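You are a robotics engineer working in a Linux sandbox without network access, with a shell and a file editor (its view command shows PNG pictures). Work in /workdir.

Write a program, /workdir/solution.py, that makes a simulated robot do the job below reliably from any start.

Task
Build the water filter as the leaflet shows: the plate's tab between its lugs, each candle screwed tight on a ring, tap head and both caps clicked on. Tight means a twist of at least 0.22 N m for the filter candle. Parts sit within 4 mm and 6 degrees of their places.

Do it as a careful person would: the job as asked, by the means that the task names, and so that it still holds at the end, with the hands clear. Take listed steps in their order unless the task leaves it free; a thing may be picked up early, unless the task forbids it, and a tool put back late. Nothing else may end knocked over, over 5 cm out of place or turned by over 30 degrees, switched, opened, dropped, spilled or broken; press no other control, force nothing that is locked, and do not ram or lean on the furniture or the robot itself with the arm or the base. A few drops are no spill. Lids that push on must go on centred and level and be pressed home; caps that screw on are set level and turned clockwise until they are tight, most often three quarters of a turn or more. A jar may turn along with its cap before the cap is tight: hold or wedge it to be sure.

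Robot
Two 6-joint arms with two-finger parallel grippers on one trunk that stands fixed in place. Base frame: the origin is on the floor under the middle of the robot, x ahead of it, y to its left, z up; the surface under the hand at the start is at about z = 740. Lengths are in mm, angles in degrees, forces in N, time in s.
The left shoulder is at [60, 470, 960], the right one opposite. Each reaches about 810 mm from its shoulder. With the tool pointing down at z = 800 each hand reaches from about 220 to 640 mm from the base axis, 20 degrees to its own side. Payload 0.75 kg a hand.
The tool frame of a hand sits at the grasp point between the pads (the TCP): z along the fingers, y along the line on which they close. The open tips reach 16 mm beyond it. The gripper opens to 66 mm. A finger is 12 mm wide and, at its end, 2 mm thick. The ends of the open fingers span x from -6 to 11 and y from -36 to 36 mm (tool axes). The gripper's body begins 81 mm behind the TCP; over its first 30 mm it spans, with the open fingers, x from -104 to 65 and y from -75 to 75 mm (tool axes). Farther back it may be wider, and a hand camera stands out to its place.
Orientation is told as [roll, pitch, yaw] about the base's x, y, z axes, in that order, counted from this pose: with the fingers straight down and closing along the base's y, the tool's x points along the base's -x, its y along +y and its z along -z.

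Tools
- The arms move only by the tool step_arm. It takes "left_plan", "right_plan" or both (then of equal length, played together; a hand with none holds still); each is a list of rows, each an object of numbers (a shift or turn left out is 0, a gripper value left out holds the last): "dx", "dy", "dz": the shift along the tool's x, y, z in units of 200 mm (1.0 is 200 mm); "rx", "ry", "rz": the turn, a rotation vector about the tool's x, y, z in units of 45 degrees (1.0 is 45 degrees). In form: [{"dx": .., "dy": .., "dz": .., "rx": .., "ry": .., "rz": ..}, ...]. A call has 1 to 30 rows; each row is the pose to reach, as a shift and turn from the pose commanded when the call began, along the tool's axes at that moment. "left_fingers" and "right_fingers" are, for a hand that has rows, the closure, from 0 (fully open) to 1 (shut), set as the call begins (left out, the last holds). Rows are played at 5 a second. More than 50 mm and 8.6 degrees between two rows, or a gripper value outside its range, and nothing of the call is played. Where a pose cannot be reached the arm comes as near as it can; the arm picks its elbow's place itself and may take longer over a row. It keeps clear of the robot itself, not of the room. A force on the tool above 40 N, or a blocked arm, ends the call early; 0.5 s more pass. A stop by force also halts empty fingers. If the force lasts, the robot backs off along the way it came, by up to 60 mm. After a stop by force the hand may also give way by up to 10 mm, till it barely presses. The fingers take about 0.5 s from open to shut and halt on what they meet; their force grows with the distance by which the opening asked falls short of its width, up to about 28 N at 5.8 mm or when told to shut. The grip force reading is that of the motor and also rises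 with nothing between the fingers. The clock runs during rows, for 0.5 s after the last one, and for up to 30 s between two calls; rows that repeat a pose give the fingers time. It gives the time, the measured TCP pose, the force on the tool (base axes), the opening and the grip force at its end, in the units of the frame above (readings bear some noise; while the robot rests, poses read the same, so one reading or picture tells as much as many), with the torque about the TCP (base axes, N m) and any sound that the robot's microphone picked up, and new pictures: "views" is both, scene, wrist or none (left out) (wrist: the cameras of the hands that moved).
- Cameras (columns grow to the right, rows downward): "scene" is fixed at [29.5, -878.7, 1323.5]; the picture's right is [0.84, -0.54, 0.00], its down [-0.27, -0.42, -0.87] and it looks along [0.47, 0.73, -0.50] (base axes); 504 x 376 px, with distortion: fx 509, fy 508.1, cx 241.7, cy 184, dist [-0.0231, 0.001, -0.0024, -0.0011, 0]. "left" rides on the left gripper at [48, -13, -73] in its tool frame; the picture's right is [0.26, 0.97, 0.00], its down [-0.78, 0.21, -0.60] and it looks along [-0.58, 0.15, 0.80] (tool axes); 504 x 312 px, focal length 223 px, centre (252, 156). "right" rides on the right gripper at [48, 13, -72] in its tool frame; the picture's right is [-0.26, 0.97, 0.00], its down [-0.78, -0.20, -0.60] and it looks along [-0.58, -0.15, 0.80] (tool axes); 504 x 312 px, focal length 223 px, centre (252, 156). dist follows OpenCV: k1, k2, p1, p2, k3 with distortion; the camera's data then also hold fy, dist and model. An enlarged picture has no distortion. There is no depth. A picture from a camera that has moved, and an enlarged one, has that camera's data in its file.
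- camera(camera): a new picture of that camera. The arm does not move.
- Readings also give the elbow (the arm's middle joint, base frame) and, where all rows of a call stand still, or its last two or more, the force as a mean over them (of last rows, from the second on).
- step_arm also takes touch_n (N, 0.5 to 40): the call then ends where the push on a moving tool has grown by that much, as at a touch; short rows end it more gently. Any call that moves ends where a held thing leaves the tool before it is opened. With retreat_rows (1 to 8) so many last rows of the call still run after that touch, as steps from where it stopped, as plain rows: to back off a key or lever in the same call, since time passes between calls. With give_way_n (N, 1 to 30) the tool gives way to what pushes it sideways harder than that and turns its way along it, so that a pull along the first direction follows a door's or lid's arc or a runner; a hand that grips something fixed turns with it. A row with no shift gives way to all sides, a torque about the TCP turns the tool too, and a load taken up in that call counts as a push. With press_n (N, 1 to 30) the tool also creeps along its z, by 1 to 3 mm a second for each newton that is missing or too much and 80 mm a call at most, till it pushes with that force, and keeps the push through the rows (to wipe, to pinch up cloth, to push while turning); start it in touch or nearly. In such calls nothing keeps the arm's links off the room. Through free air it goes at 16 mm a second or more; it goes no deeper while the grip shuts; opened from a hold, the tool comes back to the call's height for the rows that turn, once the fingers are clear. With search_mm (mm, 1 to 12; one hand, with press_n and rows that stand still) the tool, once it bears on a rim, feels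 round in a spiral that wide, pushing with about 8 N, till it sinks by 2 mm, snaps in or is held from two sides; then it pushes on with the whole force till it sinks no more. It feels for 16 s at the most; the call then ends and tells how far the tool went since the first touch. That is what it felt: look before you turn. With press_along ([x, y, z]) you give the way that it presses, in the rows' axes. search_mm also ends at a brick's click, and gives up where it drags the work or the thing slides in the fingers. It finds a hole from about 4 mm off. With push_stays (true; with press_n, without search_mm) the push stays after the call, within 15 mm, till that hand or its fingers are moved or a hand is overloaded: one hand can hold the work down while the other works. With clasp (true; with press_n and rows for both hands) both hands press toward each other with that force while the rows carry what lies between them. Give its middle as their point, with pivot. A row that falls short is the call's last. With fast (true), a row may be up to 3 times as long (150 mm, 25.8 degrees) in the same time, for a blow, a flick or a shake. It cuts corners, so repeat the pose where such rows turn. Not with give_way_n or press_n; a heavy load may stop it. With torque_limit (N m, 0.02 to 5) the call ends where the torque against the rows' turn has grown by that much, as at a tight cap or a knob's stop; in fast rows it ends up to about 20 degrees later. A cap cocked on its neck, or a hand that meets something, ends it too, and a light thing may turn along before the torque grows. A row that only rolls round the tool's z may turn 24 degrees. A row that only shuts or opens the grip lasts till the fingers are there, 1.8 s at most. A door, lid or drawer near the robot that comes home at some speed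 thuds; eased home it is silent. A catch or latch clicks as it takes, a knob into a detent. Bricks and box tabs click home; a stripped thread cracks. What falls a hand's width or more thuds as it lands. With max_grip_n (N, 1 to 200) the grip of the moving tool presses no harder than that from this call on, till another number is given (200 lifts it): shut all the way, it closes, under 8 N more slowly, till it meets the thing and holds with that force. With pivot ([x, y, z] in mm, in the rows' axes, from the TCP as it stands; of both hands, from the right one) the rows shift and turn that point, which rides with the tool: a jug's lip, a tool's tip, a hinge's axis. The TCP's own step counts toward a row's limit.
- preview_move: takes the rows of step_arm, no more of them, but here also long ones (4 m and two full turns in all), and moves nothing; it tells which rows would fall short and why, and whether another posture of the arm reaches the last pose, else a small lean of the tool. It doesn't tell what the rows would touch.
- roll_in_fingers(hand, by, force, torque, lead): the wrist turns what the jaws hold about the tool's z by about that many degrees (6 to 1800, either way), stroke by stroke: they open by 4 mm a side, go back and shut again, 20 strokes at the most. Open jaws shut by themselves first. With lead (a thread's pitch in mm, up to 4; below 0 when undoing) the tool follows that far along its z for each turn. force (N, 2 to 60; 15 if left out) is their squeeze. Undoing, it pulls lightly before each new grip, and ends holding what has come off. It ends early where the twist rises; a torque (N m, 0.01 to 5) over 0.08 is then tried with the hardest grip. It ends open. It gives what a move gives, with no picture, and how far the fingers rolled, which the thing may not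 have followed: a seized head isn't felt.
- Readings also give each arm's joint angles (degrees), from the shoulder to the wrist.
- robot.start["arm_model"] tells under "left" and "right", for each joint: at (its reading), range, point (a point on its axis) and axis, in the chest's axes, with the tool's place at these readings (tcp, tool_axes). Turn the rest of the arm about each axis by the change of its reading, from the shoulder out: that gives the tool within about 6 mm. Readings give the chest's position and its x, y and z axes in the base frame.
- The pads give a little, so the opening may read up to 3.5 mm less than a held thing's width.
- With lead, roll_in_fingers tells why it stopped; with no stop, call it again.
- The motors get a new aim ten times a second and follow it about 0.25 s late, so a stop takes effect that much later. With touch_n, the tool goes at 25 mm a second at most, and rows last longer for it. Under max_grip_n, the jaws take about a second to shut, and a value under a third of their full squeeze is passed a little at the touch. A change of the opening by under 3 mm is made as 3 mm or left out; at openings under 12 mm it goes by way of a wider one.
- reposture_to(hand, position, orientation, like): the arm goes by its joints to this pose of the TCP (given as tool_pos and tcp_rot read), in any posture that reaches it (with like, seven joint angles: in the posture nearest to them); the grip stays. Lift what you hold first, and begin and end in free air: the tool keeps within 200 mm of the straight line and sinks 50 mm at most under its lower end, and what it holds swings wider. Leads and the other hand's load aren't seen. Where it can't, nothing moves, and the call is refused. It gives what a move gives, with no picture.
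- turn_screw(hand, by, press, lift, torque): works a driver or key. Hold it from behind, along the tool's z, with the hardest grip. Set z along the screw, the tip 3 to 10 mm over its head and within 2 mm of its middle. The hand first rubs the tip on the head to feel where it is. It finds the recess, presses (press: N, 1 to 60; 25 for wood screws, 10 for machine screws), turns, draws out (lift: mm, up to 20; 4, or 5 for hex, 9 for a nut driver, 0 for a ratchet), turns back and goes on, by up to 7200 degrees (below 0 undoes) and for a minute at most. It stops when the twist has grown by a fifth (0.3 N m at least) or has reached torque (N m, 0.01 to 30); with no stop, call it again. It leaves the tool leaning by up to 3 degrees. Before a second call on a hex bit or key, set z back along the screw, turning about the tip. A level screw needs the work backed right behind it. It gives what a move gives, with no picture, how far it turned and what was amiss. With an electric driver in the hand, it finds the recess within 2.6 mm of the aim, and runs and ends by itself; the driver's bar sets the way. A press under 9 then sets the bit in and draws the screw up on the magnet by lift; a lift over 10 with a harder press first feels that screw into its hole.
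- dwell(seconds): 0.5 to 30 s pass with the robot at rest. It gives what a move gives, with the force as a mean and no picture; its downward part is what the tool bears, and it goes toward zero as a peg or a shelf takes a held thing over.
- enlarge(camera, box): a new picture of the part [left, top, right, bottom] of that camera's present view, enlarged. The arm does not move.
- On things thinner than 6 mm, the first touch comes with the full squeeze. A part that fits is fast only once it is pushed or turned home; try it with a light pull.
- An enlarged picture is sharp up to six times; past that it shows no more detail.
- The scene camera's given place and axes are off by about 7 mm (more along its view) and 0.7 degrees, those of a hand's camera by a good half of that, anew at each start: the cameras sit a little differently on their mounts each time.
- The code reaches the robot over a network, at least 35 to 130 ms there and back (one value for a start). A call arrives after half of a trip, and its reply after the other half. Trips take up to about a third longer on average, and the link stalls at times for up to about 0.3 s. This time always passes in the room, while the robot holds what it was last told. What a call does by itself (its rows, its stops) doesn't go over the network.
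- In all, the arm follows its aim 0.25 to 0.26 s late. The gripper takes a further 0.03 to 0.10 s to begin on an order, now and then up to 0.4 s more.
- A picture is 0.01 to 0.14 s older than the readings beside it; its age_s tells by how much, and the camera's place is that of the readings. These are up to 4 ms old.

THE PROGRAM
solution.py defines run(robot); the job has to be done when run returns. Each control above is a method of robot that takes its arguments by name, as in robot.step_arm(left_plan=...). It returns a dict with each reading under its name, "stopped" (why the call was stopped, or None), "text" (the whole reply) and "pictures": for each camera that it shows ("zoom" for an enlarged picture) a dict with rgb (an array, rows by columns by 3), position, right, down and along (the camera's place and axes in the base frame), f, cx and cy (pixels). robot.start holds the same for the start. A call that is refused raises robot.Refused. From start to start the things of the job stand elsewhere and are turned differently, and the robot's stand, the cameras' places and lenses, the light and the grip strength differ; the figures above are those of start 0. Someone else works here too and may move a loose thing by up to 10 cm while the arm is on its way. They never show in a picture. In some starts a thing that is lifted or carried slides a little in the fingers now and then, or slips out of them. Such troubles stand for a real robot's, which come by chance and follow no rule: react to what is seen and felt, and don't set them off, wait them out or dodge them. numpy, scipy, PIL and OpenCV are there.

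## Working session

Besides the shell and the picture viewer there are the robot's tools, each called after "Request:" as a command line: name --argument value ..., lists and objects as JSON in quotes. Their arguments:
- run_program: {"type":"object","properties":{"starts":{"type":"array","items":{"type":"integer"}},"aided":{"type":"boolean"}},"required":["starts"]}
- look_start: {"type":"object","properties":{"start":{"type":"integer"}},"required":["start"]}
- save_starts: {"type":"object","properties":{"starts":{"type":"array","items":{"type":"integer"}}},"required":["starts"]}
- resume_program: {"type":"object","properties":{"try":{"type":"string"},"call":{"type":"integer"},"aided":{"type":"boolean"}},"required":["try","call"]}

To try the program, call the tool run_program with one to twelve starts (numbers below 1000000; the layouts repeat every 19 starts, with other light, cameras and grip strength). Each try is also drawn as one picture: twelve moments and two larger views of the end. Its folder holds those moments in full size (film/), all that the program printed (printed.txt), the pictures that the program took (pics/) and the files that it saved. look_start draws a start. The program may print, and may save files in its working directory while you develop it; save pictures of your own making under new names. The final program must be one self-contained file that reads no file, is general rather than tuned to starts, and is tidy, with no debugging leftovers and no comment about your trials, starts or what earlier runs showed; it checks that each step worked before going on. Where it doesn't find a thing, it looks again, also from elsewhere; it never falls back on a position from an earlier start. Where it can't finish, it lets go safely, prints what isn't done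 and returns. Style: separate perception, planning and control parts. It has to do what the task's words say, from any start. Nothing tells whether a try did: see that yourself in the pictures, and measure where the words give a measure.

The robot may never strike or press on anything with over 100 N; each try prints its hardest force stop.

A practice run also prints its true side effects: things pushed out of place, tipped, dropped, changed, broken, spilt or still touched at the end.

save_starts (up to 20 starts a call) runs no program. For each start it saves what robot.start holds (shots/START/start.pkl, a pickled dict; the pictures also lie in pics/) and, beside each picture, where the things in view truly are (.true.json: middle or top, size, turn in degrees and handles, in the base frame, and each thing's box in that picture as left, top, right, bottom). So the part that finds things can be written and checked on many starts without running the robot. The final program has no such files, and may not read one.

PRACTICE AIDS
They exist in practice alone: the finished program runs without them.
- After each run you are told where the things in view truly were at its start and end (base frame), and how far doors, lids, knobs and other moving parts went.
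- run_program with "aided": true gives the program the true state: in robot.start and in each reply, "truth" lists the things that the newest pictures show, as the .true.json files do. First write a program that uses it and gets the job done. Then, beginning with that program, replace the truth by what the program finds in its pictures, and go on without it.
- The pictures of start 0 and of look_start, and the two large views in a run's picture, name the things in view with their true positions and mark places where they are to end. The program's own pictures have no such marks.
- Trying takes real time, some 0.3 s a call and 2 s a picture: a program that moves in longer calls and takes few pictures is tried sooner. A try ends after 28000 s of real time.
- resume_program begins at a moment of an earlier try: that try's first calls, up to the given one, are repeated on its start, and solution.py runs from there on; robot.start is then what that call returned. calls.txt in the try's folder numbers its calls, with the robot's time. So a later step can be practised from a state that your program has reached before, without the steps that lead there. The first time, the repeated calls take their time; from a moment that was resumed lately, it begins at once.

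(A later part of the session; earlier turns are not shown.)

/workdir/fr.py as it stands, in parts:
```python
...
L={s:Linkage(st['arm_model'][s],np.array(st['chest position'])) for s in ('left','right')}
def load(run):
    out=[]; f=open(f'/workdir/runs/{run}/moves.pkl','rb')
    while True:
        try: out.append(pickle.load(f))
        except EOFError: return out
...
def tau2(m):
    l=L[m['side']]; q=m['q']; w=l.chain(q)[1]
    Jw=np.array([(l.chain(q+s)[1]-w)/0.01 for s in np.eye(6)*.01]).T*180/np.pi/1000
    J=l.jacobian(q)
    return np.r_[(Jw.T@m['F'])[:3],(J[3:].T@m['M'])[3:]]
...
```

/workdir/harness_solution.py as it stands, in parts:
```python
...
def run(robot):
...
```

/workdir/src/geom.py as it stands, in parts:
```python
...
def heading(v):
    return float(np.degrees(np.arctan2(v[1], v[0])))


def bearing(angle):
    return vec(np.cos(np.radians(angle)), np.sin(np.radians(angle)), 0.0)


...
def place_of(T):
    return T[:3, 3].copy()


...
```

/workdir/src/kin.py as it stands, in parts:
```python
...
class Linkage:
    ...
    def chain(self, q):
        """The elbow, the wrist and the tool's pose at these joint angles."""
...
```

View /workdir/runs/024_start13/film.png

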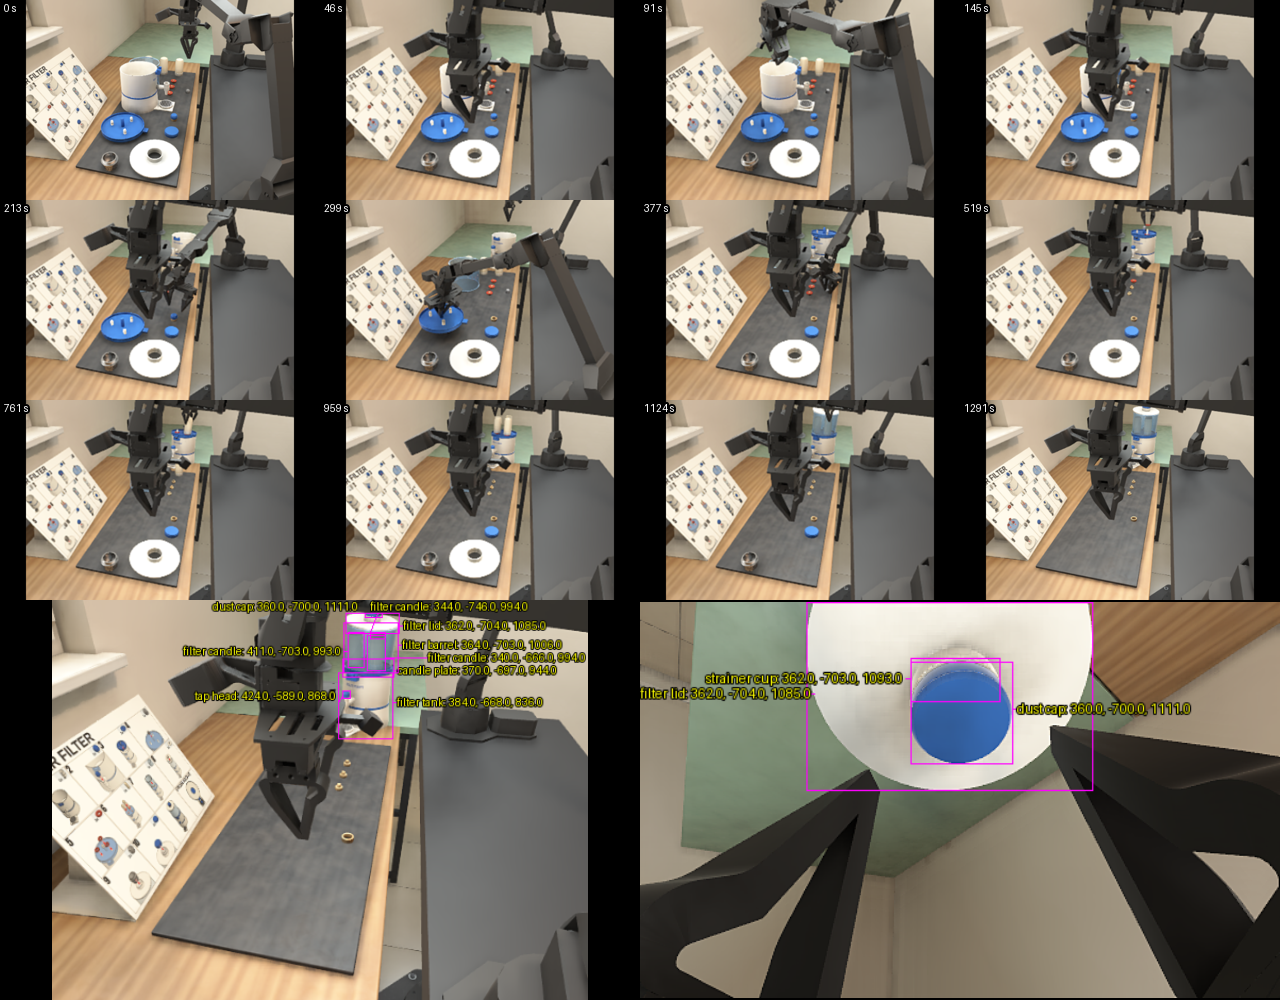

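```bash
cd /workdir; awk '/== step 8 /{p=1} /== step 13 /{p=0} p' runs/024_start13/printed.txt | cut -c1-400 | sed 's/ sd .*//' | grep -v "in hand"; grep -n -v -E "^(#|time|left|right|chest|stops so far)" runs/024_start13/replies.txt | cut -c1-400
```

```text
== step 8 call 401 t 54.0
direct candle 1.0 (('top', 62.0), 0)
  m81 candle 0.82/0.56 [554.0 -436.1 751.5 lean 0.1 yaw 179.3] d [-0.6 -0.6 -0.5 -0.   0.1  0. ]
  m82 candle 0.80/1.00 [554.5 -436.2 751.4 lean 0.3 yaw 179.3] d [ 0.5 -0.1 -0.1 -0.1  0.2  0. ]
  at grasp [-0.2  0.5  0.   0.2  0.  -0.1] [4.9 1.7 5.4]
  grip 47.1 of 47.8
  lifted [-0.8 -0.1  0.2  0.3 -0.1 -0.1] [ -2.3  -0.6 -10.3] 47.1
  m83 candle 0.78/0.81 [553.9 -436.2 797.2 lean 0.4 yaw 179.4] d [ 0.  -0.1 -0.3 -0.3  0.   0. ]
  m84 candle 0.68/0.81 [351.0 -663.9 982.2 lean 2.0 yaw 138.7] d [ 0.1  0.  -0.1 -0.  -0.   0. ]
  m85 plate 0.61/0.35 [374.4 -699.8 919.1 lean 2.2 yaw 63.6] d [-0.5 -0.3  0.  -0.1 -0.1 -0.2]
  m86 plate 0.66/0.35 [374.4 -699.9 919.4 lean 2.1 yaw 63.6] d [-0.  -0.1  0.3 -0.1  0.  -0. ]
  m87 candle 0.65/0.81 [348.4 -663.7 963.8 lean 2.1 yaw 139.0] d [-0.  0. -0.  0. -0.  0.]
  descend 17.3:17.3(0.1)/-3 15.8:15.3(0.8)/-0 14.3:14.4(0.7)/-2 12.8:14.2(0.2)/-2 11.3:10.7(0.2)/-3 9.8:9.7(0.2)/-7 8.3:8.5(0.1)/-1 6.8:7.0(0.2)/-2 5.3:6.3(0.4)/2 3.8:6.0(0.7)/12
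  m88 candle 0.74/0.81 [349.0 -663.0 947.7 lean 2.2 yaw 139.1] d [-0.2  0.1  0.   0.1  0.1  0. ]
['time: 706.2', 'fingers rolled: 153.0', 'strokes: 5', 'stopped: the arm has no room for the strokes'] [  -1.2   -1.1    2.5    4.8    6.8 -171.6] 47.4
['time: 761.2', 'fingers rolled: 3.0', 'strokes: 3', 'stopped: the arm has no room for the strokes'] [  -2.7   -1.7   -0.7    5.7    8.3 -172.6] 47.6
  m89 candle 0.78/1.00 [346.6 -665.0 946.8 lean 2.4 yaw 63.6] d [-1.9 -2.7  5.  -0.7 -1.  -0. ]
  seated [19.9 40.3 26.9 lean 1.2 yaw -0.0]
  truth [('plate', [370.0, -697.0, 949.0], [914.0, 984.0], 3), ('candle', [338.0, -668.0, 998.0], [945.0, 1051.0], 3), ('candle', [455.0, -438.0, 803.0], [752.0, 855.0], 0), ('candle', [360.0, -437.0, 803.0], [752.0, 855.0], 0)]
== step 9 call 446 t 56.0
direct candle 0.9 (('top', 62.0), 0)
  m90 candle 0.88/0.52 [459.0 -435.5 751.8 lean 0.0 yaw 179.2] d [-0.7 -0.7 -0.2 -0.   0.   0. ]
  m91 candle 0.82/1.00 [459.5 -435.2 751.8 lean 0.3 yaw 179.2] d [ 0.5  0.3 -0.  -0.1  0.2  0. ]
  at grasp [ 0.9 -0.1 -0.8 -0.2 -0.2 -0.1] [ 2.1 -1.3  4.8]
  grip 47.1 of 47.8
  lifted [ 1.   0.  -0.1  0.   0.   0.3] [ -1.7   1.  -10.6] 47.1
  m92 candle 0.76/0.81 [459.3 -434.7 798.0 lean 0.5 yaw 179.7] d [ 0.3 -0.  -0.5 -0.  -0.  -0. ]
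  m93 candle 0.61/0.81 [353.5 -742.5 979.7 lean 2.2 yaw 138.6] d [-0.   0.1 -0.2  0.1  0.   0. ]
  m94 plate 0.65/0.26 [373.9 -702.5 919.2 lean 2.1 yaw 64.2] d [-0.5 -2.6 -0.2 -0.1 -0.2  0.6]
  m95 plate 0.64/0.26 [373.8 -702.8 919.1 lean 2.2 yaw 64.1] d [-0.1 -0.3 -0.  -0.  -0.1 -0.1]
  m96 candle 0.70/0.81 [354.1 -745.8 961.7 lean 2.2 yaw 138.6] d [ 0. -0. -0. -0. -0.  0.]
  descend 15.1:14.2(0.9)/-1 13.6:12.4(0.6)/-4 12.1:11.3(0.4)/-5 10.6:11.0(0.4)/-1 9.1:8.0(0.5)/-0 7.6:6.0(0.4)/3 6.1:6.3(0.4)/-18 4.6:6.0(0.2)/8
  m97 candle 0.63/0.81 [354.0 -745.7 945.3 lean 2.1 yaw 138.6] d [ 0.1 -0.3 -0.  -0.2 -0.1 -0. ]
['time: 854.2', 'stopped: the force on the tool changed by as much as was asked; the commanded pose is now the measured one', 'fingers rolled: 171.0', 'strokes: 3'] [  -1.4   -1.    52.     4.1    5.1 -179.6] 65.8
['time: 858.8', 'fingers rolled: 0.0', 'strokes: 0', 'stopped: the jaws are shut, and hold nothing'] [ -1.9  -2.2  53.9  -4.4  -4.9 179.9] 0.0
  m98 candle 0.75/1.00 [352.6 -744.8 944.9 lean 2.2 yaw 64.1] d [-0.6 -0.1  5.6  0.3  0.3  0. ]
  seated [-46.1 0.4 27.4 lean 0.5 yaw 0.0]
  truth [('plate', [370.0, -697.0, 949.0], [915.0, 982.0], 3), ('candle', [339.0, -669.0, 998.0], [945.0, 1051.0], 3), ('candle', [344.0, -749.0, 996.0], [943.0, 1048.0], 3), ('candle', [360.0, -437.0, 803.0], [752.0, 855.0], 0)]
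== step 10 call 486 t 58.0
direct candle 1.2 (('top', 62.0), 0)
  m99 candle 0.68/1.00 [365.4 -432.6 752.4 lean 0.0 yaw 178.9] d [ 0.8  1.8  0.4 -0.  -0.   0. ]
  m100 candle 0.81/1.00 [364.6 -434.5 752.0 lean 0.2 yaw 178.9] d [-0.7 -1.9 -0.5 -0.1  0.2 -0. ]
  at grasp [-0.3  0.3 -0.7  0.  -0.3 -0. ] [3.1 0.5 6.2]
  grip 46.6 of 47.8
  lifted [ 0.1 -0.5 -0.5 -0.   0.2  0.1] [ -1.5   0.6 -11.1] 46.6
  m101 candle 0.70/0.80 [365.1 -434.6 797.4 lean 0.7 yaw 179.0] d [ 0.2  0.3 -0.4 -0.   0.   0. ]
  m102 candle 0.68/0.81 [419.0 -698.2 983.7 lean 2.1 yaw 154.2] d [-0.   0.1  0.1  0.1 -0.   0. ]
  m103 plate 0.62/0.17 [373.7 -702.9 919.0 lean 2.2 yaw 64.4] d [-0.1 -0.1 -0.2 -0.   0.   0.2]
  m104 plate 0.64/0.17 [373.8 -702.7 918.9 lean 2.2 yaw 64.3] d [ 0.1  0.2 -0.1  0.  -0.  -0.1]
  m105 candle 0.70/0.81 [418.9 -700.9 962.6 lean 2.3 yaw 154.1] d [ 0.  -0.  -0.1 -0.  -0.   0. ]
  descend 18.1:17.0(0.6)/-3 16.6:16.9(0.5)/0 15.1:15.3(0.5)/2 13.6:14.6(0.5)/1 12.1:11.5(0.9)/0 10.6:11.0(0.9)/2 9.1:10.3(0.7)/1 7.6:6.4(0.4)/9
  m106 candle 0.72/0.80 [418.7 -700.1 948.3 lean 2.2 yaw 154.1] d [-0.3  0.1 -0.   0.1  0.2  0. ]
['time: 959.1', 'stopped: the force on the tool changed by as much as was asked; the commanded pose is now the measured one', 'fingers rolled: 300.0', 'strokes: 3'] [ -1.3   1.5  44.9  -4.1  -5.2 160.7] 66.0
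['time: 963.7', 'fingers rolled: 0.0', 'strokes: 0', 'stopped: the jaws are shut, and hold nothing'] [ -0.7   1.3  46.3  -4.2  -5.1 160.3] 0.0
  m107 candle 0.78/0.74 [417.8 -699.1 941.9 lean 0.4 yaw 64.3] d [-1.2  0.8 -0.1 -1.9  1.8  0. ]
  seated [23.2 -38.4 21.7 lean 2.6 yaw 0.0]
  truth [('plate', [370.0, -695.0, 944.0], [916.0, 973.0], 0), ('candle', [341.0, -664.0, 994.0], [942.0, 1045.0], 0), ('candle', [344.0, -743.0, 994.0], [942.0, 1045.0], 0), ('candle', [411.0, -701.0, 993.0], [942.0, 1045.0], 0)]
== step 11 call 530 t 61.0
direct barrel 2.9 (('wall', 26.0, 90), 0)
  m108 barrel 0.81/0.81 [534.0 -256.7 752.7 lean 0.2 yaw -173.8] d [3.  4.3 0.7 0.1 0.2 3.2]
  at grasp [ 0.4 -0.7  2.3  0.2 -0.1 -0.3] [15.4  3.7 -3.8]
  grip 1.9 of 3.4
  lifted [-0.6 -1.  -1.  -0.3  0.  -0. ] [ -1.1  -0.2 -10.9] 1.9
  m109 barrel 0.76/0.38 [537.2 -259.0 792.3 lean 2.0 yaw -173.6] d [ 4.5 -1.7 -1.2 -1.5 -1.4  0.1]
  m110 barrel 0.51/0.38 [376.4 -706.4 1070.3 lean 3.2 yaw 79.6] d [-0.7  0.2 -0.2  1.  -0.3  0.1]
  m111 plate 0.50/0.24 [372.8 -700.2 917.0 lean 2.2 yaw 64.5] d [-1.   2.5 -1.9  0.3  0.4  0.2]
  m112 plate 0.37/0.25 [373.3 -700.8 916.6 lean 2.2 yaw 64.5] d [ 0.5 -0.6 -0.4  0.1  0.1  0. ]
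  m113 barrel 0.59/0.28 [372.2 -703.7 950.0 lean 2.2 yaw 79.5] d [-0.4 -1.3 -0.8 -0.1 -0.1 -0. ]
  descend 12.0:11.8(0.6)/2 10.5:10.3(1.0)/4 9.0:9.5(1.1)/4 7.5:8.7(1.3)/5 6.0:5.8(1.6)/6 4.5:4.5(2.2)/7
  m114 barrel 0.46/0.25 [377.7 -708.5 940.0 lean 2.4 yaw 79.8] d [ 2.6 -8.6  1.2 -4.5  0.7 -0.1]
  m115 barrel 0.35/0.64 [375.0 -704.0 941.5 lean 1.7 yaw 64.5] d [ 2.  -2.5  7.7 -1.4 -0.7 -0.1]
  seated [-1.1 -2.9 24.9 lean 1.6 yaw -0.0]
  truth [('plate', [369.0, -697.0, 944.0], [916.0, 973.0], 0), ('barrel', [365.0, -705.0, 1007.0], [931.0, 1083.0], 5)]
== step 12 call 568 t 63.0
ferry lid 12.9 (('top', 15.0), 20) [305.5 -95.7 752.0 lean 0.0 yaw -150.0]
  m116 lid 0.86/0.71 [363.5 267.3 751.8 lean 0.4 yaw 179.0] d [ 1.5  3.3 -0.2  0.  -0.4 -0. ]
  at grasp [ 0.5 -0.3 -0.7 -0.1 -0.1 -0.1] [-9.8  4.5  5.5]
  grip 52.5 of 55.6
  lifted [-0.2 -0.2 -2.7  0.2 -0.1  0.1] [ -1.8   1.5 -11.5] 52.5
  m117 lid 0.68/0.52 [364.6 266.9 794.8 lean 0.5 yaw 179.0] d [ 1.  -2.1  0.1 -0.1 -0.1  0. ]
  m118 lid 0.70/0.50 [306.9 -94.6 792.5 lean 0.5 yaw -150.0] d [-0.   0.1 -0.   0.1  0.1 -0. ]
  descend 7.0:7.7(1.0)/1 5.0:5.6(0.9)/-1 3.0:3.0(0.9)/1 1.0:1.1(1.0)/0 -1.0:-0.1(0.8)/2 -3.0:-0.1(0.7)/4 -5.0:-0.1(0.8)/4 -7.0:-0.3(0.9)/6
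direct lid 2.9 (('top', 15.0), 0)
  m119 lid 0.80/0.81 [305.3 -94.7 752.9 lean 0.3 yaw -150.0] d [-0.2  1.   0.9  0.1  0.3  0. ]
  at grasp [ 0.3  0.4  0.4  0.1 -0.1  0.3] [ 9.2 13.7 -5.5]
  grip 54.9 of 55.6
  lifted [ 0.7  0.4  1.3  0.2 -0.   0.1] [ -2.   -2.1 -10.1] 54.9
  m120 lid 0.71/0.65 [306.0 -94.1 798.6 lean 0.5 yaw -150.0] d [-0.2  0.7 -0.3  0.2  0.1 -0. ]
  m121 lid 0.63/0.63 [372.0 -704.5 1101.7 lean 1.3 yaw 109.1] d [ 0.1  0.2 -0.1 -0.2  0.1 -0. ]
  m122 barrel 0.43/0.21 [375.9 -704.9 941.7 lean 1.8 yaw 64.5] d [ 0.9 -0.9  0.3 -0.  -0.1 -0. ]
  m123 lid 0.64/0.62 [371.8 -706.2 1083.4 lean 1.8 yaw 109.3] d [-0.1  0.  -0.   0.  -0.   0. ]
  descend 10.8:10.7(0.9)/1 9.3:10.2(0.9)/-3 7.8:7.1(0.6)/4 6.3:6.2(0.1)/2 4.8:6.4(1.2)/2 3.3:5.7(1.1)/4 1.8:5.1(0.7)/7
  m124 lid 0.66/0.65 [372.5 -708.1 1074.2 lean 4.6 yaw 109.0] d [ 0.5 -1.4  0.9 -3.3 -1.3 -0.1]
  m125 lid 0.46/0.75 [372.4 -707.8 1070.9 lean 8.3 yaw 63.9] d [ 0.4 -1.9  2.7 -7.6 -2.5 -0.4]
  seated [-1.5 -1.3 129.3 lean 8.0 yaw -0.4]
  truth [('barrel', [365.0, -705.0, 1007.0], [931.0, 1083.0], 5), ('lid', [363.0, -708.0, 1086.0], [1054.0, 1119.0], 10)]
1817:heard: snap
3751:heard: snap
7036:fingers rolled: 153.0
7037:strokes: 5
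7038:stopped: the arm has no room for the strokes
7059:fingers rolled: 3.0
7060:strokes: 3
7061:stopped: the arm has no room for the strokes
7675:stopped: the force on the tool changed by as much as was asked; the commanded pose is now the measured one
7676:fingers rolled: 171.0
7677:strokes: 3
7700:fingers rolled: 0.0
7701:strokes: 0
7702:stopped: the jaws are shut, and hold nothing
8400:stopped: the force on the tool changed by as much as was asked; the commanded pose is now the measured one
8401:fingers rolled: 300.0
8402:strokes: 3
8425:fingers rolled: 0.0
8426:strokes: 0
8427:stopped: the jaws are shut, and hold nothing
12537:heard: snap
```

```bash
cd /workdir
cat > t3.py <<'E'
from fr import *
np.set_printoptions(precision=2,suppress=True,linewidth=200)
M=[m for m in load('024_start13') if m['side']=='right' and not m['stopped'] and m['known']]
tau=np.array([-tau2(m) for m in M]); lag=np.array([m['cmd']-m['q'] for m in M]); l=L['right']
def feats(m):
    e,w,T=l.chain(m['q']); out=bearing(heading(w-l.shoulder)); r=lambda p:(p-l.shoulder)@out/1000
    return [r(e),r(w)-r(e),r(place_of(T))-r(w),1]
X=np.array([feats(m) for m in M])
for j in range(6):
    A=np.c_[tau[:,j],X]; c,*_=np.linalg.lstsq(A,lag[:,j],rcond=None); B=np.c_[lag[:,j],X]; d,*_=np.linalg.lstsq(B,tau[:,j],rcond=None)
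    print(j,'lag=',c,'rms %.2f'%np.std(A@c-lag[:,j]),'K %.2f / %.2f'%(1/c[0],d[0]),'tau rms %.2f'%np.std(B@d-tau[:,j]))
free=[k for k,m in enumerate(M) if m['held'] in (None,'ring')]
for j in range(6):
    for sgn in (1,-1):
        ks=[k for k in free if sgn*(M[k]['q'][j]-M[k]['before'][j])>.5 and (M[k]['prev'] is None or sgn*(M[k]['cmd'][j]-M[k]['prev'][j])>.1)]
        A=X[ks] if j in (1,2,4) else X[ks][:,3:]; c,*_=np.linalg.lstsq(A,lag[ks,j],rcond=None); print(j,sgn,len(ks),c,'rms %.2f'%np.std(A@c-lag[ks,j]),'tau %.2f +- %.2f'%(tau[ks,j].mean(),tau[ks,j].std()))
for m,t,g in zip(M,tau,lag):
    if 122<=m['n']<=140: print(m['n'],m['q'],g,t,m['F'])
E
python3 t3.py; sed -n 1805,1819p runs/024_start13/replies.txt | cut -c1-200
```

```text
0 lag= [ 0.27 -0.08 -1.05  0.2   0.31] rms 0.15 K 3.69 / 1.16 tau rms 0.32
1 lag= [ 0.31 -1.85 -0.8   0.12 -0.49] rms 0.38 K 3.24 / 2.80 tau rms 1.14
2 lag= [ 0.18 -0.79 -2.31  0.15  0.35] rms 0.28 K 5.53 / 3.98 tau rms 1.32
3 lag= [ 0.72 -0.06  1.86 -0.24 -0.5 ] rms 0.18 K 1.38 / 0.29 tau rms 0.11
4 lag= [ 0.76  0.72  2.19 -0.01 -0.72] rms 0.26 K 1.32 / 0.59 tau rms 0.23
5 lag= [ 1.5  -0.03 -2.56 -0.01  0.72] rms 0.27 K 0.67 / 0.04 tau rms 0.05
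0 1 24 [0.2] rms 0.16 tau 0.23 +- 0.23
0 -1 23 [-0.21] rms 0.11 tau -0.25 +- 0.21
1 1 53 [-1.77 -0.66 -0.66  0.33] rms 0.16 tau 1.74 +- 0.44
1 -1 39 [-5.25 -2.79 -2.95 -0.61] rms 0.14 tau -2.41 +- 0.64
2 1 56 [-0.38 -2.34  3.3   0.63] rms 0.18 tau 1.93 +- 0.26
2 -1 42 [-0.27 -3.76  1.52  0.07] rms 0.25 tau -2.21 +- 0.43
3 1 19 [0.21] rms 0.12 tau 0.08 +- 0.05
3 -1 24 [-0.22] rms 0.41 tau -0.09 +- 0.04
4 1 38 [ 0.12  1.   -1.14 -0.02] rms 0.25 tau 0.33 +- 0.07
4 -1 68 [ 0.69  1.64 -3.78 -0.66] rms 0.18 tau -0.32 +- 0.09
5 1 27 [0.21] rms 0.41 tau 0.01 +- 0.06
5 -1 30 [-0.27] rms 0.32 tau -0.01 +- 0.05
122 [-13.01  14.06 105.94 -11.45  64.4  107.31] [ 0.1   0.2   0.04  0.07 -0.27  0.01] [ 0.51  3.55  2.51 -0.09 -0.37 -0.05] [ 0.3 -1.4  9.3]
123 [-12.93  14.15 105.97 -11.56  64.32 107.46] [-0.01  0.26  0.12 -0.09 -0.45  0.16] [ 0.01  4.13  3.34 -0.08 -0.44  0.01] [ 2.5 -0.6 11.4]
124 [-12.98  14.13 106.1  -11.5   64.08 107.4 ] [-0.11  0.42  0.11  0.01 -0.46 -0.01] [-0.18  5.01  3.59 -0.13 -0.45 -0.02] [ 1.2  0.2 13.2]
125 [-13.01  14.15 106.12 -11.52  64.01 107.29] [ 0.1   0.54  0.2  -0.19 -0.64  0.44] [-0.26  5.38  3.94 -0.08 -0.48 -0.03] [ 1.7  0.3 14.3]
126 [-13.    14.19 106.12 -11.52  63.98 107.3 ] [ 0.07  0.65  0.32 -0.22 -0.87  0.49] [-0.31  6.16  3.95 -0.11 -0.47  0.03] [-0.4  0.9 15.6]
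127 [-12.99  14.21 106.26 -11.57  63.73 107.36] [ 0.06  0.78  0.29 -0.2  -0.87  0.49] [-0.22  7.01  4.81 -0.11 -0.49  0.05] [ 0.8  0.4 18.2]
128 [-12.98  14.22 106.36 -11.61  63.53 107.41] [ 0.06  0.92  0.3  -0.18 -0.92  0.5 ] [-0.34  8.17  5.15 -0.14 -0.54  0.02] [-0.9  1.1 20.6]
129 [-13.02  14.68 106.46 -11.6   63.16 107.48] [ 0.11  0.61  0.3  -0.22 -0.81  0.49] [-0.47  7.1   4.75 -0.09 -0.52  0.05] [ 0.6  1.1 18.3]
130 [-13.02  14.66 106.53 -11.64  63.02 107.51] [ 0.07  0.77  0.34 -0.21 -0.91  0.52] [-0.4   8.57  5.44 -0.13 -0.63  0.02] [-0.6  1.2 21.7]
131 [-13.02  14.65 106.6  -11.68  62.87 107.53] [ 0.07  0.94  0.38 -0.2  -1.02  0.56] [-0.22  9.95  6.08 -0.1  -0.64  0.04] [-1.8  1.  24.9]
132 [-13.    14.63 106.64 -11.72  62.75 107.57] [ 0.06  1.11  0.44 -0.19 -1.15  0.58] [-0.45  9.96  6.05 -0.13 -0.67  0.02] [-1.8  1.6 24.9]
133 [-12.96  14.53 106.77 -11.77  62.56 107.74] [ 0.04  1.36  0.42 -0.17 -1.21  0.47] [-0.54 11.03  7.62 -0.17 -0.57  0.06] [ 1.8  1.  28.8]
134 [-12.95  14.52 106.83 -11.8   62.44 107.87] [ 0.06  1.53  0.46 -0.17 -1.34  0.4 ] [-0.47 11.94  7.94 -0.22 -0.6   0.  ] [ 0.6  1.1 30.8]
135 [-12.94  14.54 107.   -11.86  62.15 107.93] [-0.16  1.66  0.39 -0.14 -1.31  0.39] [-1.18 12.27  8.25 -0.24 -0.59 -0.02] [ 1.4  2.8 31.8]
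136 [-12.99  14.48 107.2  -11.83  61.8  108.  ] [-0.11  1.88  0.29  0.04 -1.2   0.39] [-1.3  12.29  7.95 -0.08 -0.61  0.1 ] [ 0.2  3.4 31.5]
137 [-13.01  14.52 107.19 -11.83  61.79 108.09] [ 0.09  2.    0.39 -0.24 -1.44  0.36] [-0.78 13.11  6.7  -0.22 -0.5  -0.03] [-7.5  3.8 31.3]
139 [-12.92  14.53 107.06 -11.82  62.22 108.05] [-0.18 -0.85 -0.64 -0.09 -0.35 -0.15] [ 0.04 -0.7  -3.08  0.14  0.11  0.03] [-10.9   2.4  -5.2]
left_elbow: [28.0, 475.0, 1264.1]
right_tool_pos: [419.5, -590.0, 883.9]
right_tcp_rot: [-1.6, -10.9, -114.7]
right_contact_force: [0.6, 1.1, 18.3]
right_moment: [0.19, 0.5, -0.05]
right_grip_width: 27.4
right_grasp_force: 31.4
right_joint angles: [-13.0, 14.7, 0.0, 106.5, -11.6, 63.1, 107.4]
right_elbow: [189.8, -500.0, 1235.0]
right joints allow a turn about the tool's z of: [60.0, -280.0]
chest position: [-0.3, 0.2, 960.0]
chest axes: [[1.0, 0.0, 0.0003], [0.0, 1.0, -0.0003], [-0.0003, 0.0003, 1.0]]
heard: snap
#130 step_arm {'right_plan': 1}
time: 253.2
```

```bash
cd /workdir; ls; wc -l src/*.py
```

```text
__pycache__
dimfit.py
exp.py
fr.py
harness_solution.py
jx.py
lib0.py
mont.py
pics
rect.py
runs
shots
solution.py
src
start0
t2.py
t3.py
t_haul.py
  175 src/arm.py
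   67 src/arm0.py
   45 src/calib.py
   25 src/dev.py
   42 src/fing.py
  117 src/geom.py
   32 src/harness.py
  140 src/haul.py
  193 src/job0.py
   61 src/kin.py
   38 src/parts.py
  161 src/plan.py
  169 src/room.py
  316 src/shapes.py
 1581 total
```

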